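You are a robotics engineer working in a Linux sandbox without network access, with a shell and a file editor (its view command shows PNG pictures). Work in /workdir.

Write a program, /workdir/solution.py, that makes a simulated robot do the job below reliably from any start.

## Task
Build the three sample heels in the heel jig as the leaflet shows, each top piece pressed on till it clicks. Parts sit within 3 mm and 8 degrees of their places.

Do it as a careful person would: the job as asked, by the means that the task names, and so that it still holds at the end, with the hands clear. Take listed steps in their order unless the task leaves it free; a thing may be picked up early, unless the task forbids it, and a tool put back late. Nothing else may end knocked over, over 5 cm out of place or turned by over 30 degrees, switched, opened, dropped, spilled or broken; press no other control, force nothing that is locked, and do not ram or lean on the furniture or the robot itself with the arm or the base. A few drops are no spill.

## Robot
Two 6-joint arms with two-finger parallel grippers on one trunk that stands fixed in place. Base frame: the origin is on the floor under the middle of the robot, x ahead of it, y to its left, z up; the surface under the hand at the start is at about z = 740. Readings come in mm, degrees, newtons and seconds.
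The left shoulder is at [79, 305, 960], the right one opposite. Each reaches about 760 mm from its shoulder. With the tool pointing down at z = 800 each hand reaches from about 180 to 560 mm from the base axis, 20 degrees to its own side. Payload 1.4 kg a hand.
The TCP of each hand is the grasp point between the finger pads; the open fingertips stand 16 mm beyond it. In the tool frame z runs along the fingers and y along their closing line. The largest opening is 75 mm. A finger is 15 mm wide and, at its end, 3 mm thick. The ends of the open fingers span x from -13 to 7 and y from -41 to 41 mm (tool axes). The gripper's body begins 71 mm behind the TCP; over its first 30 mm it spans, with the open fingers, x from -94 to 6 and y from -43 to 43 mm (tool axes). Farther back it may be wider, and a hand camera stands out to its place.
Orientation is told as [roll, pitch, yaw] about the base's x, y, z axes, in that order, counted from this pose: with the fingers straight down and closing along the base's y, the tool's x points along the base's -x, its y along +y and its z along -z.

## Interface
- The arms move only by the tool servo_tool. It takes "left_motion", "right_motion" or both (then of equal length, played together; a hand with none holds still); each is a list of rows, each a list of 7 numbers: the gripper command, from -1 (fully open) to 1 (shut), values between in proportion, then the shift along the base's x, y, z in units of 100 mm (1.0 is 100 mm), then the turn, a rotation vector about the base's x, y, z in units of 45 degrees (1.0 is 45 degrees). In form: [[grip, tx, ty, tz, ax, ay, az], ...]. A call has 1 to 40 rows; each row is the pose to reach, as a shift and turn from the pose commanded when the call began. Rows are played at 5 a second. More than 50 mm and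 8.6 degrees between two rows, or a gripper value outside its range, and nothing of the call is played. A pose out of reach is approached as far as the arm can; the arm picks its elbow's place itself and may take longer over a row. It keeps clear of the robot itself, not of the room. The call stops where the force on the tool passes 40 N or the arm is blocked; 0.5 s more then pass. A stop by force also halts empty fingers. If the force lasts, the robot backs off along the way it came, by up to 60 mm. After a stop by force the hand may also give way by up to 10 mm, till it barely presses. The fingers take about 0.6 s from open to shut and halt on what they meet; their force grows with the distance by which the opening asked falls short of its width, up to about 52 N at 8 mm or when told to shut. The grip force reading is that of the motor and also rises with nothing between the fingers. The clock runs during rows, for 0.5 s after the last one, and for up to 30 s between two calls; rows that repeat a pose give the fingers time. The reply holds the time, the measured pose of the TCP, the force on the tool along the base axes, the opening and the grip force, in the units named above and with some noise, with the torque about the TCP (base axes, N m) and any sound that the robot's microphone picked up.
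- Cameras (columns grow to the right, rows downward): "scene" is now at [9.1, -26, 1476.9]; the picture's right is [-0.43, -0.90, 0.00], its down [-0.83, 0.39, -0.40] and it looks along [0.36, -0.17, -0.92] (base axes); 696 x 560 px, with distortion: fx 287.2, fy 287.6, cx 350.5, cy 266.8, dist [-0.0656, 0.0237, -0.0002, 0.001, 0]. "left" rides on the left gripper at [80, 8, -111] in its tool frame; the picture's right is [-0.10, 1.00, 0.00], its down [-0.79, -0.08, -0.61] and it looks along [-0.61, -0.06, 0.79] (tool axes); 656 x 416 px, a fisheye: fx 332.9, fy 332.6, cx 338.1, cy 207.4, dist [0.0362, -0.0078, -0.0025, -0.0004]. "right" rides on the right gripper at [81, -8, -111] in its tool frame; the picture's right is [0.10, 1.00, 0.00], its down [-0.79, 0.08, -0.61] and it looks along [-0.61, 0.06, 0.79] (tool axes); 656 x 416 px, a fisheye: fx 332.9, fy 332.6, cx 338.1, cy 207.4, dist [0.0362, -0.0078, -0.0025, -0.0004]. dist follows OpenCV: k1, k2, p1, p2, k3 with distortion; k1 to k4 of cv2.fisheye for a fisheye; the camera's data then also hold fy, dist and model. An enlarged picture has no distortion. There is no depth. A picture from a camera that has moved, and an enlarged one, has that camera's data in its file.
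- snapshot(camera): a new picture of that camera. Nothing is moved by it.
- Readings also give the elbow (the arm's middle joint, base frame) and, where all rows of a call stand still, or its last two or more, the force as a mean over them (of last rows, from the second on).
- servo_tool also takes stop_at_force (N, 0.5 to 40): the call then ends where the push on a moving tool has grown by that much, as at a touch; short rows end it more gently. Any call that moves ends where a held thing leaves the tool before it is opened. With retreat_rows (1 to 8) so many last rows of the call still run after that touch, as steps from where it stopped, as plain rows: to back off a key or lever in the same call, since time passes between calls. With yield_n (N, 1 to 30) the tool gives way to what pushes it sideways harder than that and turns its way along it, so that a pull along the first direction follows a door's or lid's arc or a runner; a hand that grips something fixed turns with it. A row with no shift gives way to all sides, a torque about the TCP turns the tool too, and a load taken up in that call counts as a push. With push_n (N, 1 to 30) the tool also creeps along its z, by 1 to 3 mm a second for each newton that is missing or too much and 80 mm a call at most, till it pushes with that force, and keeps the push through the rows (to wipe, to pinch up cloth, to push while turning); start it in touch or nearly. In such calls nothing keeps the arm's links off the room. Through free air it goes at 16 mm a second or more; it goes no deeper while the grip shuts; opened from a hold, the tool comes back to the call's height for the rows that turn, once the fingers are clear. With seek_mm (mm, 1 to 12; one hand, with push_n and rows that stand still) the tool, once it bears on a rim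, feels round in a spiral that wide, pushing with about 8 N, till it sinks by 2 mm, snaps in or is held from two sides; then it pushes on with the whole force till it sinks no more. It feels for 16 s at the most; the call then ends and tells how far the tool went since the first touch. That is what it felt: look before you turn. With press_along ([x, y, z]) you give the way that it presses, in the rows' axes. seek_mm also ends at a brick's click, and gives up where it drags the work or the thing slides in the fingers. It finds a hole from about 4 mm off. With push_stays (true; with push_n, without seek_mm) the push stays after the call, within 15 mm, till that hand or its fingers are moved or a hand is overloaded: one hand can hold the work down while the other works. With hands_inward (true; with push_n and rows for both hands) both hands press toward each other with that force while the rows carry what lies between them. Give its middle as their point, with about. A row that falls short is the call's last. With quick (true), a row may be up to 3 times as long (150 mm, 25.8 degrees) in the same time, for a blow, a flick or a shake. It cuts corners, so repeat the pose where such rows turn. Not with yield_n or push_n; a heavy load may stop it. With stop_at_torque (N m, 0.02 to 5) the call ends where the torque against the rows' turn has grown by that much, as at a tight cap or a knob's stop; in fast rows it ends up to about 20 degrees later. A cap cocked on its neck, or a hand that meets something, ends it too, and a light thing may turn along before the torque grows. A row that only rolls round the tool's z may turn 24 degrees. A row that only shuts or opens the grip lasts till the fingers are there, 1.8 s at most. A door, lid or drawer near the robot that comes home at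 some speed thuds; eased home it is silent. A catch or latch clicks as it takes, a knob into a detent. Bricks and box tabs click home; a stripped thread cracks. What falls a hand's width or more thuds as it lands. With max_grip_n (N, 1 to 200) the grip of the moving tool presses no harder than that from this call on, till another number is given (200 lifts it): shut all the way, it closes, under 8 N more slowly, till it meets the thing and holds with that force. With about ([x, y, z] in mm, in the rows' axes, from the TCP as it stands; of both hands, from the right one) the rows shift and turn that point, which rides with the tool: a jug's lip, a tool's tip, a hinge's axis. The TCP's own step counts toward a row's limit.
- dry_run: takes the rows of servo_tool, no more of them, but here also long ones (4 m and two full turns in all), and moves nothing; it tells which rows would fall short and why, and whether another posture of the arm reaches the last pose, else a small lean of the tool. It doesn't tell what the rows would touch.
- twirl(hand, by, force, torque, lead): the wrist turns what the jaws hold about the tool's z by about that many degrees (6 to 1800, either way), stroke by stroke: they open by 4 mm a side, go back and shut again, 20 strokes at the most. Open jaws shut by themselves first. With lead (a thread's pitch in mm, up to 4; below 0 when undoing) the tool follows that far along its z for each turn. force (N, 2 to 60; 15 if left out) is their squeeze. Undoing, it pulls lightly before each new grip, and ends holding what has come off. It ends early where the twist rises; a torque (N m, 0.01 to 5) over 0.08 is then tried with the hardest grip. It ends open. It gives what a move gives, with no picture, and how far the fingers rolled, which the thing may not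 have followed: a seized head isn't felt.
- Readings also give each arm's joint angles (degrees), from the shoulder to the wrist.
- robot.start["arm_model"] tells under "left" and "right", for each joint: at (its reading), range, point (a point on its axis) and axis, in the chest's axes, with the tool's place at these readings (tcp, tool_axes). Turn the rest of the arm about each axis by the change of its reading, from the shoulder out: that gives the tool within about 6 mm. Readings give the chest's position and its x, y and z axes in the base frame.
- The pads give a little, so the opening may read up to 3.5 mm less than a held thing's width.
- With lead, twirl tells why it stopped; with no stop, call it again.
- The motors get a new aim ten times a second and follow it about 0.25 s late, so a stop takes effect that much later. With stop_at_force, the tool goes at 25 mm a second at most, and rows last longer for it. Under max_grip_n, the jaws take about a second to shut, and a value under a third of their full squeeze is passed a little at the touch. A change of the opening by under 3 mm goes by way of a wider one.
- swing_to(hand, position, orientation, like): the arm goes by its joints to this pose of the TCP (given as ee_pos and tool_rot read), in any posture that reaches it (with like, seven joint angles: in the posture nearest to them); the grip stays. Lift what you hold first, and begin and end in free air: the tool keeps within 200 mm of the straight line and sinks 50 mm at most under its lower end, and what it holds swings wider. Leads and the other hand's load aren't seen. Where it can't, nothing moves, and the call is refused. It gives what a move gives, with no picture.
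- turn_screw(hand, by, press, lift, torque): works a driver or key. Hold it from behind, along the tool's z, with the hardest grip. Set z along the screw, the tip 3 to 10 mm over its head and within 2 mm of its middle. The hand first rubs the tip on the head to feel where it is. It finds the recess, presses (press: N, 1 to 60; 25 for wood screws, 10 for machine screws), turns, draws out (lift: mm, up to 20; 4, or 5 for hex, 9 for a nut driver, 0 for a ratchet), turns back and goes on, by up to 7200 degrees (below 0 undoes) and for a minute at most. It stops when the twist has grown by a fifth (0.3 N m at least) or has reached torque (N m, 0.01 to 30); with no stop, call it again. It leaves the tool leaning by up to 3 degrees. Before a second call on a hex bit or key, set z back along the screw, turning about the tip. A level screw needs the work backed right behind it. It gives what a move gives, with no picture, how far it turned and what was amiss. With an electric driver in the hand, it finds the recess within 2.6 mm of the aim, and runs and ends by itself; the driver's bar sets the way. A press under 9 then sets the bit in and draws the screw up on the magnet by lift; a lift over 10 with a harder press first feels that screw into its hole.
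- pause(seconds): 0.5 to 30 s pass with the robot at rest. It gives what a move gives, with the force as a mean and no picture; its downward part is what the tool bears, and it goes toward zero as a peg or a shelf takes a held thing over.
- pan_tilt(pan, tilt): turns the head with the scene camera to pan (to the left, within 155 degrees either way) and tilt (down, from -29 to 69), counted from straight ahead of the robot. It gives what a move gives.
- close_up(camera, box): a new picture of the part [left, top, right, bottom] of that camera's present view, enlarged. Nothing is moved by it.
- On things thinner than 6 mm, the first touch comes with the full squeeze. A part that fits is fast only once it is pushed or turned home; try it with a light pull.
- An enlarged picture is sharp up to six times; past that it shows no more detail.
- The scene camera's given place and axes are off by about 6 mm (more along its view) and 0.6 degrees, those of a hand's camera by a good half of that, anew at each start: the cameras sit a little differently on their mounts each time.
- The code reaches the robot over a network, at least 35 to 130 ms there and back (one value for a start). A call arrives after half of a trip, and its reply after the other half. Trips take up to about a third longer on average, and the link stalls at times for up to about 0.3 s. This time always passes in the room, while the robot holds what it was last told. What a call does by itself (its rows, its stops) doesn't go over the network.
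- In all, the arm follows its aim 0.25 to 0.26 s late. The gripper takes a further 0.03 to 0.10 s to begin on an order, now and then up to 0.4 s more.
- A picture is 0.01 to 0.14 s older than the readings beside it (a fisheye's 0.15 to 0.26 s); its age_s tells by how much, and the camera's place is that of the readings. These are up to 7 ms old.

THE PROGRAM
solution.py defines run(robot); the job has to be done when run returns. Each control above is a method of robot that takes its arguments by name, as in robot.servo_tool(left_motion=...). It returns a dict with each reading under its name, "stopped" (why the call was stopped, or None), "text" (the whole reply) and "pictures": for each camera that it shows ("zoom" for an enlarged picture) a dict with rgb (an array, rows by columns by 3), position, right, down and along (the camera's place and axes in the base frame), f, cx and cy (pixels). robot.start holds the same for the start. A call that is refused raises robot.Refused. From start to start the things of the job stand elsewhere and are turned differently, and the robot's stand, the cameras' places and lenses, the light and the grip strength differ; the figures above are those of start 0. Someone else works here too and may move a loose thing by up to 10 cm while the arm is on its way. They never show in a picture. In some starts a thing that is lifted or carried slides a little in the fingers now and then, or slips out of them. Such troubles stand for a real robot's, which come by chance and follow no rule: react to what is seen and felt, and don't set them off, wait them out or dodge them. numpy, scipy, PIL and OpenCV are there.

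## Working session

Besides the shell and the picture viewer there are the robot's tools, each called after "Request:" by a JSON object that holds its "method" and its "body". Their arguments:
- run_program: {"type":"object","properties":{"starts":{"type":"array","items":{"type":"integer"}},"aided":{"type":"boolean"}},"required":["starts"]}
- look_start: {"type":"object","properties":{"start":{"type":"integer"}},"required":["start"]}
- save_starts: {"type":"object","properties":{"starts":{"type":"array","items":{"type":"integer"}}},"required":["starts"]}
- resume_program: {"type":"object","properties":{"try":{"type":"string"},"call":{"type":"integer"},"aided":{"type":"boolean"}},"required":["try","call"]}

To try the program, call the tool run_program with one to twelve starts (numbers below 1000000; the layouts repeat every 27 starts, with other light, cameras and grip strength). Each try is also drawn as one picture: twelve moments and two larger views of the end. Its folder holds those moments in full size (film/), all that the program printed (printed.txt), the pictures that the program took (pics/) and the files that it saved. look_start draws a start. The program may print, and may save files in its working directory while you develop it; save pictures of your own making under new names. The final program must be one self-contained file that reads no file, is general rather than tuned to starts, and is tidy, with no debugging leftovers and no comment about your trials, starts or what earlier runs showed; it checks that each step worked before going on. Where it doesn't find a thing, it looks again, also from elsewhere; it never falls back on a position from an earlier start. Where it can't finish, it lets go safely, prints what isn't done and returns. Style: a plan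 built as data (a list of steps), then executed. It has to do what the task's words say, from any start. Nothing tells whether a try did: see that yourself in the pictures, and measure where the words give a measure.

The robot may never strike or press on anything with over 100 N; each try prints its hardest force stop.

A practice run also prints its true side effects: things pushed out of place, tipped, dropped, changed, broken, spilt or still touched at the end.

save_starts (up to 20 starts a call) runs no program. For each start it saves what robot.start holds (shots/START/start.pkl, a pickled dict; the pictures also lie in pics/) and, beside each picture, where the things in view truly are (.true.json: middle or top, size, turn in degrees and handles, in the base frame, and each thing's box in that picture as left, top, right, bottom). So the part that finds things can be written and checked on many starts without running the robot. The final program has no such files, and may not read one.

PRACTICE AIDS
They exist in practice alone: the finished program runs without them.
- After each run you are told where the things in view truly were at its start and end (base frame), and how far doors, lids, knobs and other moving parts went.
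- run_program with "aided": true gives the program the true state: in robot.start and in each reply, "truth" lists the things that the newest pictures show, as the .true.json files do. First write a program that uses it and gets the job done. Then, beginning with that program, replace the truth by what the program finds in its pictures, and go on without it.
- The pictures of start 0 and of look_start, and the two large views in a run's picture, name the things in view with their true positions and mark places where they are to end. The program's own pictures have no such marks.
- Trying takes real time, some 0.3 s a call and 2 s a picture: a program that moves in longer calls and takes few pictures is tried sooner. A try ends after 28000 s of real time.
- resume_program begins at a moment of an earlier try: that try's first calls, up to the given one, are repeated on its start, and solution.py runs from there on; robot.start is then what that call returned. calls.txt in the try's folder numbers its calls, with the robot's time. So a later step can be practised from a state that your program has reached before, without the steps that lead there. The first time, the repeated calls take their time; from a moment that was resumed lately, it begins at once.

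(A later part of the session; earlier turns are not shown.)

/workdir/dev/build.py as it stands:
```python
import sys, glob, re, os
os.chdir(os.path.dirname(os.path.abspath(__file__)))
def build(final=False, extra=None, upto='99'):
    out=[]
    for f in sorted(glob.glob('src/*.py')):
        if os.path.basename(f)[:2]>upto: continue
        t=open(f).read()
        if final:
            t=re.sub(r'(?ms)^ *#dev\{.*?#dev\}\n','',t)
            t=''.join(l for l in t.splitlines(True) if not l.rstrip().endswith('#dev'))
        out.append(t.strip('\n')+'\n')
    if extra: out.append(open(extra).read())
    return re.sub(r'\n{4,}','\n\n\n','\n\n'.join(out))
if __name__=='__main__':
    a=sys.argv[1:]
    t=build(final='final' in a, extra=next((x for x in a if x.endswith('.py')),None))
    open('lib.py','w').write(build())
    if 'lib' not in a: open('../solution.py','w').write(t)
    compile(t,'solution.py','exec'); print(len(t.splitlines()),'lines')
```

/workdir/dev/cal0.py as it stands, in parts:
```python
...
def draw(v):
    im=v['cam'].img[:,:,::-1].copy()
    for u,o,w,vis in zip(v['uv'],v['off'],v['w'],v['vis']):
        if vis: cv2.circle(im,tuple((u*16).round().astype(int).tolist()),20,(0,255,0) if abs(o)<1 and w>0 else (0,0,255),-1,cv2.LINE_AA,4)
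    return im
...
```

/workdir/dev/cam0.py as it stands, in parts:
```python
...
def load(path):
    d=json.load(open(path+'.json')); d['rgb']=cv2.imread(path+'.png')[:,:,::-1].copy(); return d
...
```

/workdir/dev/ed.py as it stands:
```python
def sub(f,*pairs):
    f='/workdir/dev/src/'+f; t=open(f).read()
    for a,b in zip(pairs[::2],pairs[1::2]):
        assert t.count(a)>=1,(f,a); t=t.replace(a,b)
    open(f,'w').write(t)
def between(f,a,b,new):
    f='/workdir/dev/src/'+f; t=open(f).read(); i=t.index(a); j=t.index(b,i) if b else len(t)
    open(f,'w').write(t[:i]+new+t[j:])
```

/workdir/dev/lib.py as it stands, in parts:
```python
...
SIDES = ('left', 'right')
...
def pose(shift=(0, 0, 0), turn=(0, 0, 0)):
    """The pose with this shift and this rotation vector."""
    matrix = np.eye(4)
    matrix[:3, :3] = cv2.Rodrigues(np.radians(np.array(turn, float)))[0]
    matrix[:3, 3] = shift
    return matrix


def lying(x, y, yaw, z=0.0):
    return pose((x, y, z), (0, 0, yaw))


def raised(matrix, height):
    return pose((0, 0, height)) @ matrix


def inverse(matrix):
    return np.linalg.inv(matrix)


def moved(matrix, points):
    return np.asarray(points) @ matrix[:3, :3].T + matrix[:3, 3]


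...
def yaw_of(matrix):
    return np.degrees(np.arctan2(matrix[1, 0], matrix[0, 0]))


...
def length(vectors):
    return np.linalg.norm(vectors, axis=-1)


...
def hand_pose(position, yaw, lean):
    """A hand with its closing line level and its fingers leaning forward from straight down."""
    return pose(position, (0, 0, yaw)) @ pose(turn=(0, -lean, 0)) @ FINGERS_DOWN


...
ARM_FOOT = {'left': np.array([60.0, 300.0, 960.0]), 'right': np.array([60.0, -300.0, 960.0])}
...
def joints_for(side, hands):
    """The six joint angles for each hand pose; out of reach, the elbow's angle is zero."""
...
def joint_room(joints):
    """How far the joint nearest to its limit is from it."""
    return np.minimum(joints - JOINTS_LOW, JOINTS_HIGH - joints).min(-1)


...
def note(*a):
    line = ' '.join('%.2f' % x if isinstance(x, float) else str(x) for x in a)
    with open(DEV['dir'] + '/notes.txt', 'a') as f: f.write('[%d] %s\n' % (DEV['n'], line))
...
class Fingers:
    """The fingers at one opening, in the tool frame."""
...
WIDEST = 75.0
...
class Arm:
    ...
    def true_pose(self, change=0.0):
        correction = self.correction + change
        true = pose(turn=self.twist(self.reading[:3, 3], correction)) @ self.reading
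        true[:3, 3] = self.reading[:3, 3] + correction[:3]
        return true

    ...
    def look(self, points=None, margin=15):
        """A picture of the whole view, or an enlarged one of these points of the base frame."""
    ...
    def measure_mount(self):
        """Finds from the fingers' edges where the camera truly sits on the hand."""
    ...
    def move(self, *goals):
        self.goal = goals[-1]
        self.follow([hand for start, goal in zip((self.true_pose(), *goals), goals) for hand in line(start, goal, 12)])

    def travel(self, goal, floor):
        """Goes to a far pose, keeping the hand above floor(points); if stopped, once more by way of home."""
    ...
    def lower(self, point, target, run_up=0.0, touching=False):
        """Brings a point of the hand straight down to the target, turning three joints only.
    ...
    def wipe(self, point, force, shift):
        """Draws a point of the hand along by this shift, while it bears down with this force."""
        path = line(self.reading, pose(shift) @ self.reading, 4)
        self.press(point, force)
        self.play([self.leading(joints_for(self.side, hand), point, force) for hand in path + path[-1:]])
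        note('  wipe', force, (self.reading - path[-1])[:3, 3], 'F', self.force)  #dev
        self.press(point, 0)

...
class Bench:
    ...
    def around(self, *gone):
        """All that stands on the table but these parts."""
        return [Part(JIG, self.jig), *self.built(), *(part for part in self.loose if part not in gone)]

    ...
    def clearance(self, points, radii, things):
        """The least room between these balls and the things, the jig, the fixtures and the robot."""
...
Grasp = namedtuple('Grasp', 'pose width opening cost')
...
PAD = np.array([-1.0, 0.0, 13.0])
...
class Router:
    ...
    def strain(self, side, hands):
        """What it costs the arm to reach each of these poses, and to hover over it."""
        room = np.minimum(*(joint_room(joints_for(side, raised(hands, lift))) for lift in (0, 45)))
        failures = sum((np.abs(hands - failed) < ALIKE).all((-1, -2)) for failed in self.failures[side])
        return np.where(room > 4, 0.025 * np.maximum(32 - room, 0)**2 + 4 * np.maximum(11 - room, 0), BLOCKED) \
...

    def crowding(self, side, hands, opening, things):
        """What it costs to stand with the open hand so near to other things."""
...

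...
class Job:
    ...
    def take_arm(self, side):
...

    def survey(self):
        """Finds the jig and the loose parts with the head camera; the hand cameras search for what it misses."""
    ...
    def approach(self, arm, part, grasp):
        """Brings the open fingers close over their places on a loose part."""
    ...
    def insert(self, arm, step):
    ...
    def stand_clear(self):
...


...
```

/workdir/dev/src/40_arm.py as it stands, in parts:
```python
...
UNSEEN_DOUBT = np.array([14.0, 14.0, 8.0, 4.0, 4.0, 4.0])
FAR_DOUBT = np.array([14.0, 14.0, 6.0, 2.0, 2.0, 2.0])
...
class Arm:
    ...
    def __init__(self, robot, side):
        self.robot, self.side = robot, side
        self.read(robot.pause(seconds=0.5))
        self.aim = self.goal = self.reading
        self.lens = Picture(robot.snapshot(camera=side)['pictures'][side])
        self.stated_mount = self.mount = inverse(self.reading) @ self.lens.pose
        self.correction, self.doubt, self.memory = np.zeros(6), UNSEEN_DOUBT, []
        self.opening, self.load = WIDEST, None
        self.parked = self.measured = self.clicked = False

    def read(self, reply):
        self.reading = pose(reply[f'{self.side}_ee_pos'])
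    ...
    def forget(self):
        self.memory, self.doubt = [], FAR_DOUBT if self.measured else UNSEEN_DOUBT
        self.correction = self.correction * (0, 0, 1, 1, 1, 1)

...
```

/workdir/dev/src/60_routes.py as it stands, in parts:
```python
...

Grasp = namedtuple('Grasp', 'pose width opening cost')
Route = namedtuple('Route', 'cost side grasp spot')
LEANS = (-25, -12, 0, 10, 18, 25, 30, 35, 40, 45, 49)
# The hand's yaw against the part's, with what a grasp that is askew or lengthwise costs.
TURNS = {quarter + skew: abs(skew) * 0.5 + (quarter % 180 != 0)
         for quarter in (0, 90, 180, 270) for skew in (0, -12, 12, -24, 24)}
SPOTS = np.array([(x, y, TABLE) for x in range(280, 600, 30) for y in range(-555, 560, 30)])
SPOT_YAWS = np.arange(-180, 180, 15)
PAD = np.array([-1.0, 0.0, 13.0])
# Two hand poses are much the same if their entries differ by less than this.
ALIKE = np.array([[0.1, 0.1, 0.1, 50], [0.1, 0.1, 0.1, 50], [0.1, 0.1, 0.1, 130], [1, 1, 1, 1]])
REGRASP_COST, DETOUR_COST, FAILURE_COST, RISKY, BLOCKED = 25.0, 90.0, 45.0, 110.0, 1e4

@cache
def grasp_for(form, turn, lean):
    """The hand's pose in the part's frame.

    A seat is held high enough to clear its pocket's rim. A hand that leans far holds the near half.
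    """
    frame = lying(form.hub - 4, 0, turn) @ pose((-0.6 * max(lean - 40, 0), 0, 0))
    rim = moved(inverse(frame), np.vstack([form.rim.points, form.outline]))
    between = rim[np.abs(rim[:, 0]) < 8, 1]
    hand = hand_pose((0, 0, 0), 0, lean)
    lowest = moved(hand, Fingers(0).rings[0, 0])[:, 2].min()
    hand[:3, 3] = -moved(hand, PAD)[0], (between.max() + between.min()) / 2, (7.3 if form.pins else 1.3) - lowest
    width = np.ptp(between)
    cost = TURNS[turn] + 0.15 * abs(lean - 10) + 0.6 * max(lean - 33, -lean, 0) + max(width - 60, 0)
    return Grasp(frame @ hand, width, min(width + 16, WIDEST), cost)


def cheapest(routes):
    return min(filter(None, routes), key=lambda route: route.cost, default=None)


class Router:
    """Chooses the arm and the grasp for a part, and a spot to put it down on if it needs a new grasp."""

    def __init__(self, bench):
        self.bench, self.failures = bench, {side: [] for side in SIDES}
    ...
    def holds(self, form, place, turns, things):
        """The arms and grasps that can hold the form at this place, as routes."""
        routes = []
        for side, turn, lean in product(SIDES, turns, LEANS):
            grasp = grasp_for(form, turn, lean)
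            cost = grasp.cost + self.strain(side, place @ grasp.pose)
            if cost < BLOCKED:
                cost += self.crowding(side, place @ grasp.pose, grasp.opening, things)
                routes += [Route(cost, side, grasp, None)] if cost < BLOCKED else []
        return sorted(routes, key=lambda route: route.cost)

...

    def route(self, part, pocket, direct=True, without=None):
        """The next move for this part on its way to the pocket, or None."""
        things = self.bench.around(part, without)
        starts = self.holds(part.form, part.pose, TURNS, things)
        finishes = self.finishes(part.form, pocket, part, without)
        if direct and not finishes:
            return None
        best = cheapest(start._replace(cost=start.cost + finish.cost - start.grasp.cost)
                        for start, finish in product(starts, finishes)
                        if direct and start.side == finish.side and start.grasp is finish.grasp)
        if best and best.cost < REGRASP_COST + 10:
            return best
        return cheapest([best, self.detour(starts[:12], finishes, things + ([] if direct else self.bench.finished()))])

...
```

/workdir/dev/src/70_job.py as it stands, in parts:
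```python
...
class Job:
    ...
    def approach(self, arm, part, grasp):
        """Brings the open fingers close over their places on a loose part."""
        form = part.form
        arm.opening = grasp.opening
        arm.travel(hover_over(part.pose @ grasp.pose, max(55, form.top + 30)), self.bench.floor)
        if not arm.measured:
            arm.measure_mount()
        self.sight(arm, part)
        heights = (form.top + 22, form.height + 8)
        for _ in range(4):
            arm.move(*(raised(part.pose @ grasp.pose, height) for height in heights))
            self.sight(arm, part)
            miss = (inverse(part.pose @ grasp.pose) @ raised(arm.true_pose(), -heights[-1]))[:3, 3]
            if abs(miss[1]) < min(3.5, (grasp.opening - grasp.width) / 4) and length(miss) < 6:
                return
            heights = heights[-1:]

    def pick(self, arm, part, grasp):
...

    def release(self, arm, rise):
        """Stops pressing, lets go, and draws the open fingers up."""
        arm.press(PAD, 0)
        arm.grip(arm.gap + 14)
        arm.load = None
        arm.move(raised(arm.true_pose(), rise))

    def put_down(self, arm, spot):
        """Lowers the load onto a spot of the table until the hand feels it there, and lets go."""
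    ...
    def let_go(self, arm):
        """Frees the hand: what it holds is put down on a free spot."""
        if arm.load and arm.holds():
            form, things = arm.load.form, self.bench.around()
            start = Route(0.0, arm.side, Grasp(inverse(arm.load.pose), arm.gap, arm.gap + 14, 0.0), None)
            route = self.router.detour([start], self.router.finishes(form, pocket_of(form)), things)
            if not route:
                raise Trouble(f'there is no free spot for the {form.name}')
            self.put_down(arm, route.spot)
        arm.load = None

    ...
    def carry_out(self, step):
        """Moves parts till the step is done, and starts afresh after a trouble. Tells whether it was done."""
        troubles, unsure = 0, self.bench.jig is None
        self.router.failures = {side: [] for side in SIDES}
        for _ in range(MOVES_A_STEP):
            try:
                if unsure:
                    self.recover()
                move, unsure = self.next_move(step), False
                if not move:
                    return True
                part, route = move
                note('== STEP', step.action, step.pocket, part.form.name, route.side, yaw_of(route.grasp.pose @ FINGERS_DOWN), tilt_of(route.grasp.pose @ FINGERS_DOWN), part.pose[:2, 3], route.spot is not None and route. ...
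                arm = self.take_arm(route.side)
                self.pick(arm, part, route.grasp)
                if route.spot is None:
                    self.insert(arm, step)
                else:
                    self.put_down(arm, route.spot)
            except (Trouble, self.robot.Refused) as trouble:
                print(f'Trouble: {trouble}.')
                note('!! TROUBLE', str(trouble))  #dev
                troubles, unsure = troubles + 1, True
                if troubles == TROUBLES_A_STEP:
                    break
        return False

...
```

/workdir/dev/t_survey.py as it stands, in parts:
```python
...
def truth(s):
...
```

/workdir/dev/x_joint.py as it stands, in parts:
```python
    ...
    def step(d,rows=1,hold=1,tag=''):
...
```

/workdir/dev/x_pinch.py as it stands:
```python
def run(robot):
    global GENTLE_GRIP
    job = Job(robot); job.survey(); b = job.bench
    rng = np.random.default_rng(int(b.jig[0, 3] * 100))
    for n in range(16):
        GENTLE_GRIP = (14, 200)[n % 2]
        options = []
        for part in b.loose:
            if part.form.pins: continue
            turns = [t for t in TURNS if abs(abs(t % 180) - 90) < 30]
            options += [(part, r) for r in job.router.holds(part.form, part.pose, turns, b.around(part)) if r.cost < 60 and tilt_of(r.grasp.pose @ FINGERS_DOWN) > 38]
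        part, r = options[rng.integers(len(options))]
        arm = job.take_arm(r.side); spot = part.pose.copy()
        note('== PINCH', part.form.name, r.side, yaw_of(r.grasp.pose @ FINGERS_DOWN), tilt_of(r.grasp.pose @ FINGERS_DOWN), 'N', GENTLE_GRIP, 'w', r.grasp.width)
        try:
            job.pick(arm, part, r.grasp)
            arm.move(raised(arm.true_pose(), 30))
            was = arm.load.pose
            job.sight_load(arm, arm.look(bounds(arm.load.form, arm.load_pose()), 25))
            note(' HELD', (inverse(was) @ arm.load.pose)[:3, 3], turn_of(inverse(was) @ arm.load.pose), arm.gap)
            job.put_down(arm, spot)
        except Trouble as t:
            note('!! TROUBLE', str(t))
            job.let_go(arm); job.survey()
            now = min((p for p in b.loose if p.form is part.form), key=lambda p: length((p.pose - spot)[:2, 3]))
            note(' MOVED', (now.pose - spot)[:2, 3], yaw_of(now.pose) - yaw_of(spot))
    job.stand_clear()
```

Request:
{"method": "run_program", "body": {"starts": [0,9]}}

```text
start 0: the program ran to its end; ended at 614 s after 301 calls; force stops 0; side effects: none; picture: runs/021_start0/film.png
truly, at the start (base frame, mm): low heel seat middle [531.0, 195.0, 758.0], turned 51.0 degrees; large lift middle [631.0, 140.0, 744.0], turned 71.0 degrees; middling lift middle [439.0, 197.0, 744.0], turned -88.0 degrees; medium heel seat middle [541.0, -383.0, 762.0], turned -55.0 degrees; large lift middle [369.0, -203.0, 744.0], turned 147.0 degrees; middling lift middle [304.0, 116.0, 744.0], turned -118.0 degrees; small lift middle [383.0, 0.0, 744.0], turned -119.0 degrees; high heel seat middle [639.0, -245.0, 766.0], turned 31.0 degrees; large lift middle [390.0, -95.0, 744.0], turned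 -26.0 degrees; middling lift middle [418.0, -529.0, 744.0], turned 153.0 degrees; small lift middle [352.0, -365.0, 744.0], turned 44.0 degrees; tiny lift middle [615.0, -110.0, 744.0], turned -4.0 degrees; top piece middle [703.0, -410.0, 744.0], turned -44.0 degrees; top piece middle [686.0, -76.0, 744.0], turned -23.0 degrees; top piece middle [547.0, 85.0, 744.0], turned 113.0 degrees
truly, at the end (base frame, mm): low heel seat middle [531.0, 195.0, 758.0], turned 51.0 degrees; large lift middle [631.0, 140.0, 744.0], turned 71.0 degrees; middling lift middle [505.0, 321.0, 744.0], turned -13.0 degrees; medium heel seat middle [541.0, -383.0, 762.0], turned -55.0 degrees; large lift middle [430.0, -287.0, 744.0], turned -122.0 degrees; small lift middle [412.0, 17.0, 744.0], turned -134.0 degrees; high heel seat middle [639.0, -245.0, 766.0], turned 31.0 degrees; large lift middle [395.0, -94.0, 744.0], turned -26.0 degrees; middling lift middle [418.0, -529.0, 744.0], turned 153.0 degrees; small lift middle [358.0, -368.0, 744.0], turned 43.0 degrees; tiny lift middle [620.0, -107.0, 744.0], turned -4.0 degrees; top piece middle [703.0, -410.0, 744.0], turned -44.0 degrees; top piece middle [686.0, -76.0, 744.0], turned -23.0 degrees; top piece middle [547.0, 85.0, 744.0], turned 113.0 degrees

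start 9: the program ran to its end; ended at 512 s after 278 calls; force stops 0; side effects: none; picture: runs/021_start9/film.png
truly, at the start (base frame, mm): low heel seat middle [421.0, 108.0, 758.0], turned -168.0 degrees; large lift middle [719.0, 187.0, 744.0], turned -68.0 degrees; middling lift middle [332.0, 303.0, 744.0], turned -19.0 degrees; medium heel seat middle [346.0, -107.0, 762.0], turned -140.0 degrees; large lift middle [643.0, -89.0, 744.0], turned 79.0 degrees; middling lift middle [329.0, 208.0, 744.0], turned 127.0 degrees; small lift middle [618.0, 276.0, 744.0], turned 152.0 degrees; high heel seat middle [531.0, -606.0, 766.0], turned -165.0 degrees; large lift middle [330.0, 119.0, 744.0], turned -115.0 degrees; middling lift middle [462.0, -512.0, 744.0], turned -79.0 degrees; small lift middle [570.0, -475.0, 744.0], turned 131.0 degrees; tiny lift middle [597.0, 364.0, 744.0], turned -89.0 degrees; top piece middle [472.0, -346.0, 744.0], turned -20.0 degrees; top piece middle [629.0, -270.0, 744.0], turned 130.0 degrees; top piece middle [545.0, 170.0, 744.0], turned -112.0 degrees
truly, at the end (base frame, mm): low heel seat middle [421.0, 108.0, 758.0], turned -168.0 degrees; large lift middle [719.0, 187.0, 744.0], turned -68.0 degrees; middling lift middle [332.0, 303.0, 744.0], turned -19.0 degrees; medium heel seat middle [346.0, -107.0, 762.0], turned -140.0 degrees; large lift middle [643.0, -89.0, 744.0], turned 79.0 degrees; middling lift middle [329.0, 208.0, 744.0], turned 127.0 degrees; small lift middle [619.0, 269.0, 744.0], turned 156.0 degrees; high heel seat middle [531.0, -606.0, 766.0], turned -165.0 degrees; large lift middle [337.0, 126.0, 744.0], turned -114.0 degrees; middling lift middle [417.0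, -571.0, 744.0], turned -79.0 degrees; small lift middle [580.0, -474.0, 744.0], turned 132.0 degrees; tiny lift middle [645.0, 317.0, 744.0], turned -84.0 degrees; top piece middle [505.0, -333.0, 744.0], turned -20.0 degrees; top piece middle [629.0, -271.0, 744.0], turned 131.0 degrees; top piece middle [547.0, 115.0, 744.0], turned -148.0 degrees
```

```bash
cd /workdir/runs; for s in 0 9; do echo "-- $s"; grep -E 'PINCH|DOWN|HELD|MOVED|TROUBLE|grip 0' 021_start$s/notes.txt | sed -E 's/^\[[0-9]+\] +//; s/ +/ /g; s/\.00//g' | tr '\n' ' ' | sed 's/== PINCH/\n/g' | cut -c1-210; echo; done
```

```text
-- 0

 tiny lift right -90 45 N 14 w 47.44 DOWN [-2.51 -0.67 0.5 ] grip 0 14 47 10.70 HELD [ 0.2 2.77 -0.73] [0.66 0.05 0.44] 47 
 small lift right -102 45 N 200 w 53.09 DOWN [-0.24 -1.17 0.83] grip 0 200 52.20 52 HELD [0.31 0.99 0.66] [-0.35 -0.33 -0.09] 52.20 
 middling lift right 114 40 N 14 w 58.84 DOWN [0.33 0.14 0.3 ] grip 0 14 57.50 12.20 HELD [ 0.25 -2.06 -0.51] [-0.09 -0.9 1.48] 57 
 middling lift right 66 49 N 200 w 56.29 DOWN [1.03 0.77 1.47] grip 0 200 0 31 !! TROUBLE the fingers did not close on the middling lift MOVED [23.31 63.6 ] -29.22 
 large lift right -102 45 N 14 w 59.61 DOWN [-1.92 -0.95 0.69] grip 0 14 58.80 11.40 HELD [0.1 0.08 0.06] [ 0.24 0.02 -0.11] 58.80 
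 large lift left -90 40 N 200 w 56.86 DOWN [ 0.42 -1.58 0.65] grip 0 200 55.90 52.50 HELD [-0.01 -0.14 0.71] [-0.13 -0.19 -0.11] 55.90 
 small lift right 66 40 N 14 w 55.10 DOWN [-1.22 -0.69 0.31] grip 0 14 0 40.10 !! TROUBLE the fingers did not close on the small lift MOVED [29.21 17.78] -15.26 
 large lift right 78 45 N 200 w 58.32 DOWN [-3.34 -2.01 1.06] grip 0 200 0 39.60 !! TROUBLE the fingers did not close on the large lift MOVED [20.81 99.91] 186.26 
 large lift right 90 45 N 14 w 56.86 DOWN [ 0.54 -0.23 0.85] grip 0 14 56.30 12.70 HELD [ 0.06 -1.44 0.67] [ 0.1 -0.03 -0.33] 56.30 
 middling lift right 78 49 N 200 w 54.37 DOWN [-0.43 0.64 1.1 ] grip 0 200 0 40.30 !! TROUBLE the fingers did not close on the middling lift MOVED [46.38 56.57] 104.54 
 large lift right 90 45 N 14 w 56.86 DOWN [-2.11 -0.08 0.51] grip 0 14 56.30 12.60 HELD [-0.01 -3.19 0.54] [-0.29 0.7 -0.38] 56.30 
 large lift right 102 49 N 200 w 60.04 DOWN [-1.17 -0.7 0.56] grip 0 200 0 35.20 !! TROUBLE the fingers did not close on the large lift MOVED [52.71 19.78] 31.65 
 large lift right 90 40 N 14 w 56.86 !! TROUBLE the large lift is not where it was MOVED [-89.22 -17.23] -18.44 
 large lift right 90 40 N 200 w 56.86 DOWN [ 0.32 -0.37 0.54] grip 0 200 55.70 52.30 HELD [-0.04 -0.62 0.59] [ 0.28 0.27 -0.09] 55.70 
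 middling lift left -78 45 N 14 w 55.24 DOWN [-2.74 0.27 0.03] grip 0 14 0 13.30 !! TROUBLE the fingers did not close on the middling lift MOVED [ -7.55 -45.67] -39.90 
 middling lift left -66 40 N 200 w 58.84 DOWN [-0.17 1.59 -0.06] grip 0 200 0 40.20 !! TROUBLE the fingers did not close on the middling lift MOVED [209.72 240.95] 144.24 

-- 9

 large lift right 90 40 N 14 w 56.86 DOWN [-1.66 -1.78 0.38] grip 0 14 56.30 11.70 HELD [-0.02 -3.72 0.51] [-0.71 0.21 -0.07] 56.30 
 black top piece right -114 40 N 200 w 55.10 DOWN [0.35 0.84 0.23] grip 0 200 54.70 53.50 HELD [0.7 0.69 0.1 ] [-0.22 -0.04 0.48] 54.70 
 tiny lift left -66 45 N 14 w 51.34 DOWN [-1.09 0.58 0.67] grip 0 14 0 25.20 !! TROUBLE the fingers did not close on the tiny lift MOVED [ 13.58 -22. ] 24.29 
 grey top piece right 102 45 N 200 w 50.02 DOWN [-2.62 -0.03 -0.29] grip 0 200 49.30 52.90 HELD [0.22 0.08 0.09] [ 0.4 -0.54 0.43] 49.30 
 middling lift right -78 49 N 14 w 54.37 !! TROUBLE the middling lift is not where it was MOVED [-49.48 -57.8 ] -1.40 
 small lift right 102 40 N 200 w 52.67 DOWN [-0.51 -0.25 1.18] grip 0 200 51.20 53.10 HELD [-0.2 -0.21 1.35] [0.11 0.01 0.02] 51.20 
 tiny lift left -78 40 N 14 w 49.17 DOWN [-3.82 -0.23 0.54] grip 0 14 0 0.70 !! TROUBLE the fingers did not close on the tiny lift MOVED [ 35.15 -25.04] -19.09 
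 orange top piece left -78 45 N 200 w 45.67 DOWN [-0.51 1.46 0.1 ] grip 0 200 42.90 53.60 HELD [-0.63 -0.7 -0.03] [-0.05 -1. 2.6 ] 42.90 
 middling lift right -90 49 N 14 w 53.72 DOWN [-2.04 1.63 0.43] grip 0 14 53 14.60 HELD [-0.06 2.6 0.56] [ 0.38 0.55 -0.86] 53 
 small lift right 114 45 N 200 w 56.12 DOWN [-1.36 0.47 -0.87] grip 0 200 54.70 52.90 HELD [ 0.75 -1.6 -1.09] [-0.19 0.03 0.98] 54.70 
 small lift right 102 49 N 14 w 53.51 DOWN [ 0.61 0.92 -0.18] grip 0 14 53.10 13.10 HELD [ 0.37 -0.92 0.12] [-0.03 0.29 0.87] 53.10 
 orange top piece left 78 40 N 200 w 46.10 DOWN [-0.12 -0.03 -0.16] grip 0 200 43.40 53 HELD [-0.7 2.37 -0.07] [-0.41 0.33 -7.77] 43.40 
 black top piece right -66 45 N 14 w 54.29 DOWN [-0.3 -0.89 -0.01] grip 0 14 0 15 !! TROUBLE the fingers did not close on the black top piece MOVED [32.48 14.22] -0.22 
 orange top piece left -66 45 N 200 w 47.57 DOWN [-2.5 0.85 1.14] grip 0 200 0 40.90 !! TROUBLE the fingers did not close on the orange top piece MOVED [ 2.6 -53.71] -35.22 
 large lift right 114 45 N 14 w 63.64 DOWN [ 0.42 -0.1 0.31] grip 0 14 61.10 13.80 HELD [ 0.23 -3.93 -1.33] [ 0.15 -1.16 1.89] 60.50 
 grey top piece right 90 40 N 200 w 47.44 DOWN [-1.64 1.73 0.2 ] grip 0 200 46.60 52.40 HELD [-0.04 -1.95 0.08] [ 0.58 -0.67 -0.34] 46.60 
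```

```bash
cd /workdir/dev; cat t_survey.py | head -40; cat t_plan.py | head -50
```

```text
import sys; from lib import *; import json,glob; from sheet import sheet
DEV['dir']='/tmp/f'; os.makedirs('/tmp/f',exist_ok=True)
def truth(s):
    T={}
    for c in('scene','left','right'):
        for t in json.load(open(f'../shots/{s}/pics/000_{c}.true.json'))['things']: T[tuple(t['centre'])]=t
    out=[]
    for t in T.values():
        n=t['name']
        if n=='top piece': n={45:'black',42:'grey',38:'orange'}[int(t['size'][0])]+' top piece'
        f=next((p.form for p in PLAN if p.form.name==n),None)
        if f: out.append((f,lying(*t['centre'][:2],t['yaw']+90,TABLE)@pose((f.back-(f.back+f.hub+f.radius)/2,0,0))))
    return out
if __name__=='__main__':
  for d in sys.argv[1:]:
    s=int(d.split('start')[1].strip('/')); L=pickle.load(open(d+'/log.pkl','rb')); T=truth(s); t0=time.time()
    areas=[((x0,y0),(x1,y1)) for x0,x1 in((150,480),(420,830)) for y0,y1 in((-700,-190),(-260,260),(190,700))]
    ims=[]
    for z,(lo,hi) in zip(L['zooms'],areas):
        p=Picture(z); v=TopView(p,np.array(lo)-30,np.array(hi)+30)
        pal=np.array([[120,80,40],[0,120,255],[90,170,220],[20,50,100],[200,240,255],[0,0,200],[140,140,140],[10,10,10],[255,0,255]],np.uint8); ims.append(pal[v.colours][::-1,::-1].copy())
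        for f in dict.fromkeys(p.form for p in PLAN):
            for sc,P in v.sightings(f):
                q,P2=refined(p,f,P); tf,tp=min(T,key=lambda t:length(t[1][:2,3]-P2[:2,3]))
                print('%-17s %.2f q%.2f'%(f.name,sc,q),'OK ' if tf is f and length(tp[:2,3]-P2[:2,3])<25 else 'xx ',(P2-tp)[:2,3],round(yaw_of(P2@inverse(tp)),1),round(yaw_of(P@inverse(tp)),1))
    print(time.time()-t0); sheet(ims[::-1],'/tmp/s.png',3)
from t_survey import *
from cam0 import Cam
# plan on true layouts; jig and table map from the raw start picture
for s in map(int,sys.argv[1:]):
    d=pickle.load(open(f'../shots/{s}/start.pkl','rb')); p=Picture(d['pictures']['scene']); b=Bench()
    try: b.find_jig(p,lambda pts:p)
    except Trouble:
        import lib; old=lib.refined; lib.refined=lambda pic,f,pl:(1,pl); b.find_jig(p,lambda pts:p); lib.refined=old
    b.loose=[Part(f,P) for f,P in truth(s)]
    m=np.ones(b.bare.shape,np.uint8); m[int(max(q.pose[0,3] for q in b.loose if abs(q.pose[1,3]-b.jig[1,3])<260)+65-120):]=0
    b.far_from_fixtures=cv2.distanceTransform(m,cv2.DIST_L2,5); b.far_from_fixtures[:,:int(b.jig[1,3]+730-260)]=99; b.far_from_fixtures[:,int(b.jig[1,3]+730+260):]=99
    r=Router(b); out=[]; t0=time.time()
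    for st in PLAN:
        txt=''
        for k in range(4):
            c=[(r.route(q,st.pocket),q) for q in b.loose if q.form is st.form]; c=[x for x in c if x[0]]
            if not c:
                q=next(q for q in b.loose if q.form is st.form); txt+='FAIL%s'%q.pose[:2,3].round(); break
            ro,q=min(c,key=lambda x:x[0].cost); key=next(k for k,v in r.known.items() if v is ro.grasp)
            txt+='%s%d/%d'%(ro.side[0],key[1],key[2])+('>' if ro.spot is not None else '(%d)'%ro.cost)
            if ro.spot is None: break
            q.pose=ro.spot
        b.loose.remove(q); b.stacks[st.pocket].append(Part(q.form,b.place_for(st.pocket))); out.append(txt)
    print(s,b.jig[:2,3].round(),round(yaw_of(b.jig)),' '.join(out),round(time.time()-t0))
```

```bash
cd /workdir/dev; sed -i 's/for p in PLAN if p.form.name/for p in BUILDING if p.form.name/' t_survey.py; cat > /tmp/far.py <<'E'
import sys,os; sys.path.insert(0,'/workdir/dev'); os.chdir('/workdir/dev')
from t_survey import *
import lib
def g(form,turn,lean,shift):
    frame = lying(form.hub - 4, 0, turn) @ pose((-shift, 0, 0))
    hand = hand_pose((0, 0, 0), 0, lean)
    lowest = moved(hand, Fingers(0).rings[0, 0])[:, 2].min()
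    hand[:3, 3] = -moved(hand, PAD)[0], 0, (7.3 if form.pins else 1.3) - lowest
    return frame@hand
for s in range(20):
    T=truth(s); out=[]
    for f,P in T:
        side=min(SIDES,key=lambda a:length(P[:2,3]-ARM_FOOT[a][:2])); o=P[:2,3]-ARM_FOOT[side][:2]
        if length(o)<610: continue
        rel=(np.degrees(np.arctan2(o[1],o[0]))-yaw_of(P)+180)%360-180
        best={}
        for name,turns in (('sq',(0,90,180,270)),('sk',(0,12,24,-12,-24,90,102,114,-90,-102,-114,180,168,156,192,204))):
            best[name]=max((joint_room(joints_for(a,P@g(f,t,l,0))),t,l) for a in SIDES for t in turns for l in (40,45,49))
        out.append('%s d%d rel%d sq%d sk%d'%(f.name.split()[0],length(o),rel,best['sq'][0],best['sk'][0]))
    print(s,len(T),'|'.join(out))
E
python3 /tmp/far.py
```

```text
0 15 black d650 rel-55 sq14 sk18|grey d663 rel-47 sq-16 sk17
1 15 low d614 rel-104 sq48 sk50|large d628 rel-12 sq41 sk43|small d632 rel-71 sq38 sk38
2 15 medium d629 rel-77 sq42 sk42
3 15 orange d617 rel100 sq48 sk49
4 15 middling d686 rel56 sq-16 sk-16
5 15 
6 15 
7 15 
8 15 large d615 rel98 sq49 sk50
9 15 large d664 rel-31 sq3 sk23|large d624 rel-149 sq36 sk47
10 15 
11 15 low d624 rel65 sq39 sk40
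12 15 
13 15 middling d649 rel-138 sq6 sk31
14 15 black d625 rel4 sq44 sk44
15 15 
16 15 tiny d614 rel8 sq49 sk49
17 15 large d657 rel-40 sq-16 sk24|orange d634 rel-175 sq41 sk41
18 15 middling d619 rel75 sq45 sk45|large d657 rel-63 sq19 sk30|grey d622 rel112 sq41 sk47
19 15 
```

```bash
cd /workdir/dev; cat > x_drag.py <<'E'
def run(robot):
    job = Job(robot); job.survey(); b = job.bench
    def far(p): return min(length(p.pose[:2, 3] - ARM_FOOT[s][:2]) for s in SIDES)
    tests = [('hook', 55, 90, 2), ('top', 35, 90, 3), ('top', 35, 0, 3), ('hook', 50, 90, 2), ('top', 45, 0, 3), ('hook', 60, 90, 2), ('top', 25, 90, 3), ('hook', 45, 90, 1), ('top', 20, 0, 3)]
    for kind, lean, spin, force in tests:
        options = []
        for part, side, sign, skew in product(b.loose, SIDES, (1, -1), (0, 12, -12)):
            form = part.form
            if form.pins: continue
            out = part.pose[:2, 3] - ARM_FOOT[side][:2]; yaw = np.degrees(np.arctan2(out[1], out[0])) + skew
            frame = lying(2, 0, yaw - yaw_of(part.pose))
            hand = hand_pose((0, 0, 0), 0, lean) @ pose(turn=(0, 0, sign * spin))
            tips = Fingers(2).rings[:, 0].reshape(-1, 3)
            zs = moved(hand, tips)[:, 2]; tip = tips[zs < zs.min() + 0.5].mean(0)
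            edge = moved(inverse(frame), form.outline)[:, 0].max()
            hand[:3, 3] = np.array((edge + 9, 0, 3) if kind == 'hook' else (-6, 0, form.height)) - moved(hand, tip)
            g = Grasp(frame @ hand, 0, 2, 0)
            pull = lying(0, 0, yaw)[:3, 0] * -55
            hands = np.array([pose(pull * s - (0, 0, 3 if kind == 'hook' else 6)) @ part.pose @ g.pose for s in (0, 0.5, 1)])
            c = job.router.strain(side, hands).max() + job.router.crowding(side, hands, 2, b.around(part)).max()
            room = b.clearance(np.vstack([moved(pose(pull * s) @ part.pose, form.outline) for s in (0.3, 0.6, 1)]), np.zeros(1), b.around(part))
            if room > 0.4 and c < 40: options.append((c - 0.5 * far(part), part, side, g, tip, pull))
        if not options: note('== NONE', kind, lean); continue
        c, part, side, g, tip, pull = min(options, key=lambda o: o[0]); form = part.form
        note('== DRAG', kind, lean, spin, force, form.name, part.pose[:2, 3], side, far(part))
        arm = job.take_arm(side); before = part.pose.copy()
        try:
            if not arm.measured:
                arm.opening = WIDEST; arm.travel(hand_pose(ARM_FOOT[side] + (350, 0, -80), 0, 10), b.floor); arm.measure_mount()
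            job.approach(arm, part, g._replace(width=-12))
            arm.lower(tip, moved(part.pose @ g.pose, tip) - (0, 0, 4), touching=True)
            note(' TOUCH', moved(arm.true_pose(), tip) - moved(part.pose @ g.pose, tip))
            arm.look()
            start = arm.true_pose()
            arm.wipe(tip, force, pull)
            note(' WENT', (arm.true_pose() - start)[:3, 3])
            arm.look()
            arm.move(raised(arm.true_pose(), 40))
        except Trouble as t:
            note('!! TROUBLE', str(t))
        job.survey()
        now = min((p for p in b.loose if p.form is form), key=lambda p: length((p.pose - before)[:2, 3]))
        note(' MOVED', (now.pose - before)[:2, 3], yaw_of(now.pose) - yaw_of(before))
    job.stand_clear()
E
python3 build.py x_drag.py
```

```text
1561 lines
```

Request:
{"method": "run_program", "body": {"starts": [4,9]}}

```text
start 4: the program ran to its end; ended at 369 s after 210 calls; force stops 0; side effects: none; picture: runs/022_start4/film.png
truly, at the start (base frame, mm): low heel seat middle [390.0, 447.0, 758.0], turned 156.0 degrees; large lift middle [384.0, -77.0, 744.0], turned -163.0 degrees; middling lift middle [546.0, 158.0, 744.0], turned 156.0 degrees; medium heel seat middle [567.0, -509.0, 762.0], turned 130.0 degrees; large lift middle [550.0, -363.0, 744.0], turned 73.0 degrees; middling lift middle [635.0, 190.0, 744.0], turned -41.0 degrees; small lift middle [403.0, 77.0, 744.0], turned -54.0 degrees; high heel seat middle [643.0, -142.0, 766.0], turned 93.0 degrees; large lift middle [305.0, 156.0, 744.0], turned -59.0 degrees; middling lift middle [749.0, -304.0, 744.0], turned -147.0 degrees; small lift middle [566.0, -255.0, 744.0], turned -167.0 degrees; tiny lift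 middle [466.0, 268.0, 744.0], turned -172.0 degrees; top piece middle [371.0, -356.0, 744.0], turned 129.0 degrees; top piece middle [430.0, -257.0, 744.0], turned -48.0 degrees; top piece middle [371.0, 294.0, 744.0], turned 121.0 degrees
truly, at the end (base frame, mm): low heel seat middle [390.0, 447.0, 758.0], turned 156.0 degrees; large lift middle [384.0, -77.0, 744.0], turned -163.0 degrees; middling lift middle [411.0, 196.0, 744.0], turned 155.0 degrees; medium heel seat middle [567.0, -509.0, 762.0], turned 130.0 degrees; large lift middle [451.0, -353.0, 744.0], turned 70.0 degrees; middling lift middle [546.0, 220.0, 744.0], turned -41.0 degrees; small lift middle [403.0, 77.0, 744.0], turned -54.0 degrees; high heel seat middle [643.0, -142.0, 766.0], turned 93.0 degrees; large lift middle [305.0, 156.0, 744.0], turned -59.0 degrees; middling lift middle [657.0, -298.0, 744.0], turned -146.0 degrees; small lift middle [526.0, -259.0, 744.0], turned -167.0 degrees; tiny lift middle [466.0, 268.0, 744.0], turned -172.0 degrees; top piece middle [371.0, -356.0, 744.0], turned 129.0 degrees; top piece middle [430.0, -257.0, 744.0], turned -48.0 degrees; top piece middle [371.0, 294.0, 744.0], turned 121.0 degrees

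start 9: the program ran to its end; ended at 382 s after 217 calls; force stops 0; side effects: none; picture: runs/022_start9/film.png
truly, at the start (base frame, mm): low heel seat middle [421.0, 108.0, 758.0], turned -168.0 degrees; large lift middle [719.0, 187.0, 744.0], turned -68.0 degrees; middling lift middle [332.0, 303.0, 744.0], turned -19.0 degrees; medium heel seat middle [346.0, -107.0, 762.0], turned -140.0 degrees; large lift middle [643.0, -89.0, 744.0], turned 79.0 degrees; middling lift middle [329.0, 208.0, 744.0], turned 127.0 degrees; small lift middle [618.0, 276.0, 744.0], turned 152.0 degrees; high heel seat middle [531.0, -606.0, 766.0], turned -165.0 degrees; large lift middle [330.0, 119.0, 744.0], turned -115.0 degrees; middling lift middle [462.0, -512.0, 744.0], turned -79.0 degrees; small lift middle [570.0, -475.0, 744.0], turned 131.0 degrees; tiny lift middle [597.0, 364.0, 744.0], turned -89.0 degrees; top piece middle [472.0, -346.0, 744.0], turned -20.0 degrees; top piece middle [629.0, -270.0, 744.0], turned 130.0 degrees; top piece middle [545.0, 170.0, 744.0], turned -112.0 degrees
truly, at the end (base frame, mm): low heel seat middle [421.0, 108.0, 758.0], turned -168.0 degrees; large lift middle [590.0, 219.0, 744.0], turned -67.0 degrees; middling lift middle [332.0, 303.0, 744.0], turned -19.0 degrees; medium heel seat middle [346.0, -107.0, 762.0], turned -140.0 degrees; large lift middle [643.0, -89.0, 744.0], turned 79.0 degrees; middling lift middle [329.0, 208.0, 744.0], turned 127.0 degrees; small lift middle [564.0, 273.0, 744.0], turned 154.0 degrees; high heel seat middle [531.0, -606.0, 766.0], turned -165.0 degrees; large lift middle [330.0, 119.0, 744.0], turned -115.0 degrees; middling lift middle [462.0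, -512.0, 744.0], turned -79.0 degrees; small lift middle [533.0, -460.0, 744.0], turned 132.0 degrees; tiny lift middle [550.0, 354.0, 744.0], turned -90.0 degrees; top piece middle [472.0, -346.0, 744.0], turned -20.0 degrees; top piece middle [588.0, -266.0, 744.0], turned 144.0 degrees; top piece middle [545.0, 170.0, 744.0], turned -112.0 degrees
```

```bash
cd /workdir/runs; for s in 4 9; do echo "-- $s"; grep -E '== |TOUCH|WENT|MOVED|TROUBLE' 022_start$s/notes.txt | sed -E 's/ +/ /g; s/\.00//g' | tr '\n' ' ' | sed -E 's/\[[0-9]+\] == /\n/g' | cut -c1-230; echo; done
```

```text
-- 4

DRAG hook 55 90 2 middling lift [646.33 188.41] left 596.85 [10] TOUCH [ 2.1 -0.06 -0.32] [10] WENT [-47.86 18.63 0. ] [16] MOVED [-47.33 16.44] 0.04 
DRAG top 35 90 3 middling lift [599. 204.85] left 547.33 [18] TOUCH [ 3.16 -0.1 2.06] [18] WENT [-46.71 16.97 0.36] [24] MOVED [-41.24 13.5 ] 0.69 
DRAG top 35 0 3 small lift [ 578.71 -248.09] right 521.30 [27] TOUCH [2.85 0.69 1.61] [27] WENT [-45.47 -3.71 1.26] [33] MOVED [-40.66 -4.5 ] -0.15 
DRAG hook 50 90 2 middling lift [560.46 162.02] left 519.13 [36] TOUCH [ 1.23 -1.1 -1.07] [36] WENT [-49.7 12.88 0.89] [42] MOVED [-49.91 14.09] -1.67 
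DRAG top 45 0 3 large lift [ 567.49 -360.93] right 511.14 [44] !! TROUBLE the large lift is not where it was [50] MOVED [-97.86 10. ] -2.89 
DRAG hook 60 90 2 middling lift [ 760.06 -297.45] right 700.07 [52] TOUCH [ 1.36 -0.98 0.58] [52] WENT [-51.05 1.58 1.13] [58] MOVED [-47.14 1.45] 0.73 
DRAG top 25 90 3 middling lift [510.61 176.1 ] left 467.33 [61] TOUCH [ 3.09 -1.32 0.56] [61] WENT [-46.97 14.77 1.1 ] [67] MOVED [-43.46 13.82] -0.05 
DRAG hook 45 90 1 middling lift [ 712.89 -295.98] right 652.90 [69] TOUCH [ 0.11 0.66 -2.01] [69] WENT [-48.23 6.39 1.21] [75] MOVED [-45.54 4.59] 0.20 
DRAG top 20 0 3 middling lift [467.12 189.9 ] left 421.74 [77] TOUCH [ 0.92 -0.95 1.14] [77] WENT [-42.58 12.7 1.63] [83] MOVED [-40.05 11.52] 0.30 

-- 9

DRAG hook 55 90 2 large lift [704.41 175.58] left 656.31 [10] TOUCH [ 3.11 -1.2 2.47] [10] WENT [-48.88 9.84 1.28] [16] MOVED [-44.27 12.03] -0.12 
DRAG top 35 90 3 large lift [660.14 187.61] left 610.58 [19] TOUCH [ 3.1 -1.69 1.39] [19] WENT [-45.56 3.85 1.11] [25] MOVED [-42.97 5.48] 0.48 
DRAG top 35 0 3 large lift [617.17 193.09] left 567.34 [28] TOUCH [4.52 1.05 0.55] [28] WENT [-42.74 16.95 0.99] [34] MOVED [-41.37 14.77] -0.08 
DRAG hook 50 90 2 grey top piece [ 624.76 -276.74] right 565.24 [37] TOUCH [2.03 0.37 0.04] [37] WENT [-45.18 -11.1 0.88] [43] MOVED [-42.57 -6.24] -9.83 
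DRAG top 45 0 3 small lift [610.14 269.23] left 551 [46] TOUCH [ 3.14 -0.87 0.17] [46] WENT [-52.3 1.81 -6.96] [52] MOVED [0.47 0.25] -0.13 
DRAG hook 60 90 2 small lift [610.61 269.48] left 551.45 [54] TOUCH [-7.22 0.58 2.86] [54] WENT [-51.48 -4.75 -1.23] [60] MOVED [-54. -3.13] 2.54 
DRAG top 25 90 3 small lift [ 568.12 -483.77] right 540.33 [62] TOUCH [ 3.24 -1.62 1.27] [62] WENT [-39.76 17.07 -0.12] [68] MOVED [-36.31 15.47] 0.62 
DRAG hook 45 90 1 tiny lift [583.61 353.79] left 526.37 [71] TOUCH [ 2.05 -0.36 -1.83] [71] WENT [-46.69 -13.6 1.16] [77] MOVED [-45.75 -10.52] -0.51 
DRAG top 20 0 3 grey top piece [ 582.06 -282.91] right 522.34 [79] TOUCH [-0.42 1.06 1.13] [79] WENT [-45.27 -1.27 -9.71] [85] MOVED [ 2.07 10.55] 23.83 
```

```bash
cd /workdir/dev; cat > /tmp/e.py <<'E'
import sys; sys.path.insert(0,'/workdir/dev')
from ed import *
between('60_routes.py', "Grasp = namedtuple", "SPOTS = ", '''Grasp = namedtuple('Grasp', 'pose width opening cost')
Route = namedtuple('Route', 'cost side grasp spot hooked', defaults=(None, False))
LEANS = (-25, -12, 0, 10, 18, 25, 30, 35, 40, 45, 48)
# The hand's yaw against the part's, with what the grasp costs. Between 24 and 90 the part would be squeezed out.
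TURNS = {side * turn: cost for side in (1, -1)
         for turn, cost in ((0, 0), (12, 6), (24, 14), (90, 1), (102, 9), (114, 18), (156, 14), (168, 6))} | {180: 0}
''')
between('60_routes.py', "@cache", "def cheapest", '''@cache
def grasp_for(form, turn, lean):
    """The hand's pose in the part's frame. A seat is held high enough to clear its pocket's rim."""
    frame = lying(form.hub - 4, 0, turn)
    rim = moved(inverse(frame), np.vstack([form.rim.points, form.outline]))
    between = rim[np.abs(rim[:, 0]) < 8, 1]
    hand = hand_pose((0, 0, 0), 0, lean)
    lowest = moved(hand, Fingers(0).rings[0, 0])[:, 2].min()
    hand[:3, 3] = -moved(hand, PAD)[0], (between.max() + between.min()) / 2, (7.3 if form.pins else 1.3) - lowest
    width = np.ptp(between)
    cost = TURNS[turn] + 0.15 * abs(lean - 10) + 0.6 * max(lean - 33, -lean, 0) + max(width - 60, 0)
    return Grasp(frame @ hand, width, min(width + 16, WIDEST), cost)


def hook_for(form, turn, lean, spin):
    """The pose of a shut hand, lying on its side, with its tip behind the part, or on a seat before its pins."""
    frame, hand = lying(0, 0, turn), hand_pose((0, 0, 0), 0, lean) @ lying(0, 0, spin)
    ahead = moved(inverse(frame), form.outline)[:, 0]
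    tip = (ahead.min() + 8, 0, form.height + 2) if form.pins else (ahead.max() + 9, 0, 5)
    hand[:3, 3] = tip - moved(hand, TIP)
    return Grasp(frame @ hand, 0.0, 2.0, 0.3 * lean)


''')
sub('60_routes.py', "PAD = np.array([-1.0, 0.0, 13.0])", "PAD, TIP = np.array([-1.0, 0.0, 13.0]), np.array([-1.0, 0.0, 16.0])",
"Route(cost, side, grasp, None)", "Route(cost, side, grasp)",
"REGRASP_COST, DETOUR_COST, FAILURE_COST, RISKY, BLOCKED = 25.0, 90.0, 45.0, 110.0, 1e4", "REGRASP_COST, DETOUR_COST, FAILURE_COST, AWKWARD, RISKY, BLOCKED = 25.0, 90.0, 45.0, 24.0, 110.0, 1e4",
"""    def route(self, part""", '''    def hooks(self, part, things):
        """The ways to draw a far part nearer with a fingertip, as routes."""
        routes = []
        for side, skew, lean, spin, way in product(SIDES, range(-36, 37, 12), (35, 45, 50, 55, 60), (90, -90), (55, 30)):
            outward = part.pose[:2, 3] - ARM_FOOT[side][:2]
            yaw = np.degrees(np.arctan2(outward[1], outward[0])) + skew
            grasp = hook_for(part.form, yaw - yaw_of(part.pose), lean, spin)
            places = np.array([pose(-share * way * lying(0, 0, yaw)[:3, 0]) @ part.pose for share in (0, 0.5, 1)])
            cost = grasp.cost + 0.2 * abs(skew) + 15 * (way < 50) + self.strain(side, places @ grasp.pose).max()
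            swept = np.vstack([moved(place, part.form.outline) for place in places[1:]])
            if length(outward) > 590 and cost < BLOCKED and self.bench.clearance(swept, np.zeros(1), things) > 5:
                cost += self.crowding(side, raised(places @ grasp.pose, -2), grasp.opening, things).max()
                routes += [Route(cost, side, grasp, places[-1], True)] if cost < BLOCKED else []
        return routes

    def route(self, part''',
"""        if direct and not finishes:
            return None
""", """        if direct and not finishes:
            return None
        if not starts or starts[0].cost > AWKWARD:
            hook = cheapest(self.hooks(part, things))
            if hook and (not starts or hook.cost < starts[0].cost + 15):
                return hook._replace(cost=hook.cost + 2 * REGRASP_COST)
""")
sub('70_job.py', """        if not arm.measured:
            arm.measure_mount()
""", """        if not arm.measured and grasp.width:
            arm.measure_mount()
""", "abs(miss[1]) < min(3.5, (grasp.opening - grasp.width) / 4)", "abs(miss[1]) < np.clip((grasp.opening - grasp.width) / 4, 2, 3.5)",
"    def release(", '''    def draw(self, arm, part, route):
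        """Draws a far part nearer with a fingertip."""
        way = (route.spot - part.pose)[:3, 3]
        self.approach(arm, part, route.grasp)
        arm.lower(TIP, moved(part.pose @ route.grasp.pose, TIP) - (0, 0, 4), touching=True)
        arm.wipe(TIP, 3 if part.form.pins else 2, way)
        arm.move(raised(arm.true_pose(), 30))
        self.survey()

    def release(''',
"Grasp(inverse(arm.load.pose), arm.gap, arm.gap + 14, 0.0), None)", "Grasp(inverse(arm.load.pose), arm.gap, arm.gap + 14, 0.0))",
"""                self.pick(arm, part, route.grasp)
                if route.spot is None:
                    self.insert(arm, step)
                else:
                    self.put_down(arm, route.spot)
""", """                if route.hooked:
                    self.draw(arm, part, route)
                elif route.spot is None:
                    self.pick(arm, part, route.grasp)
                    self.insert(arm, step)
                else:
                    self.pick(arm, part, route.grasp)
                    self.put_down(arm, route.spot)
""", "note('== STEP', step.action,", "note('== STEP', 'HOOK' * route.hooked, step.action,")
sub('40_arm.py', """        self.memory, self.doubt = [], FAR_DOUBT if self.measured else UNSEEN_DOUBT
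""", """        self.memory, self.doubt = [], np.maximum(self.doubt, FAR_DOUBT)
""", """        self.parked = self.measured = self.clicked = False
""", """        self.parked = self.measured = self.clicked = False
        self.measure_mount()
""")
E
python3 /tmp/e.py
sed -i "s/turns = \[t for t in TURNS if abs(abs(t % 180) - 90) < 30\]/turns = [t for t in TURNS if t % 90]/; s/> 38\]/> (38, 8)[n % 3 == 2]]/; s/GENTLE_GRIP = (14, 200)\[n % 2\]/GENTLE_GRIP = 14/; s/if part.form.pins: continue/pass/" x_pinch.py; python3 build.py x_pinch.py
```

```text
1582 lines
```

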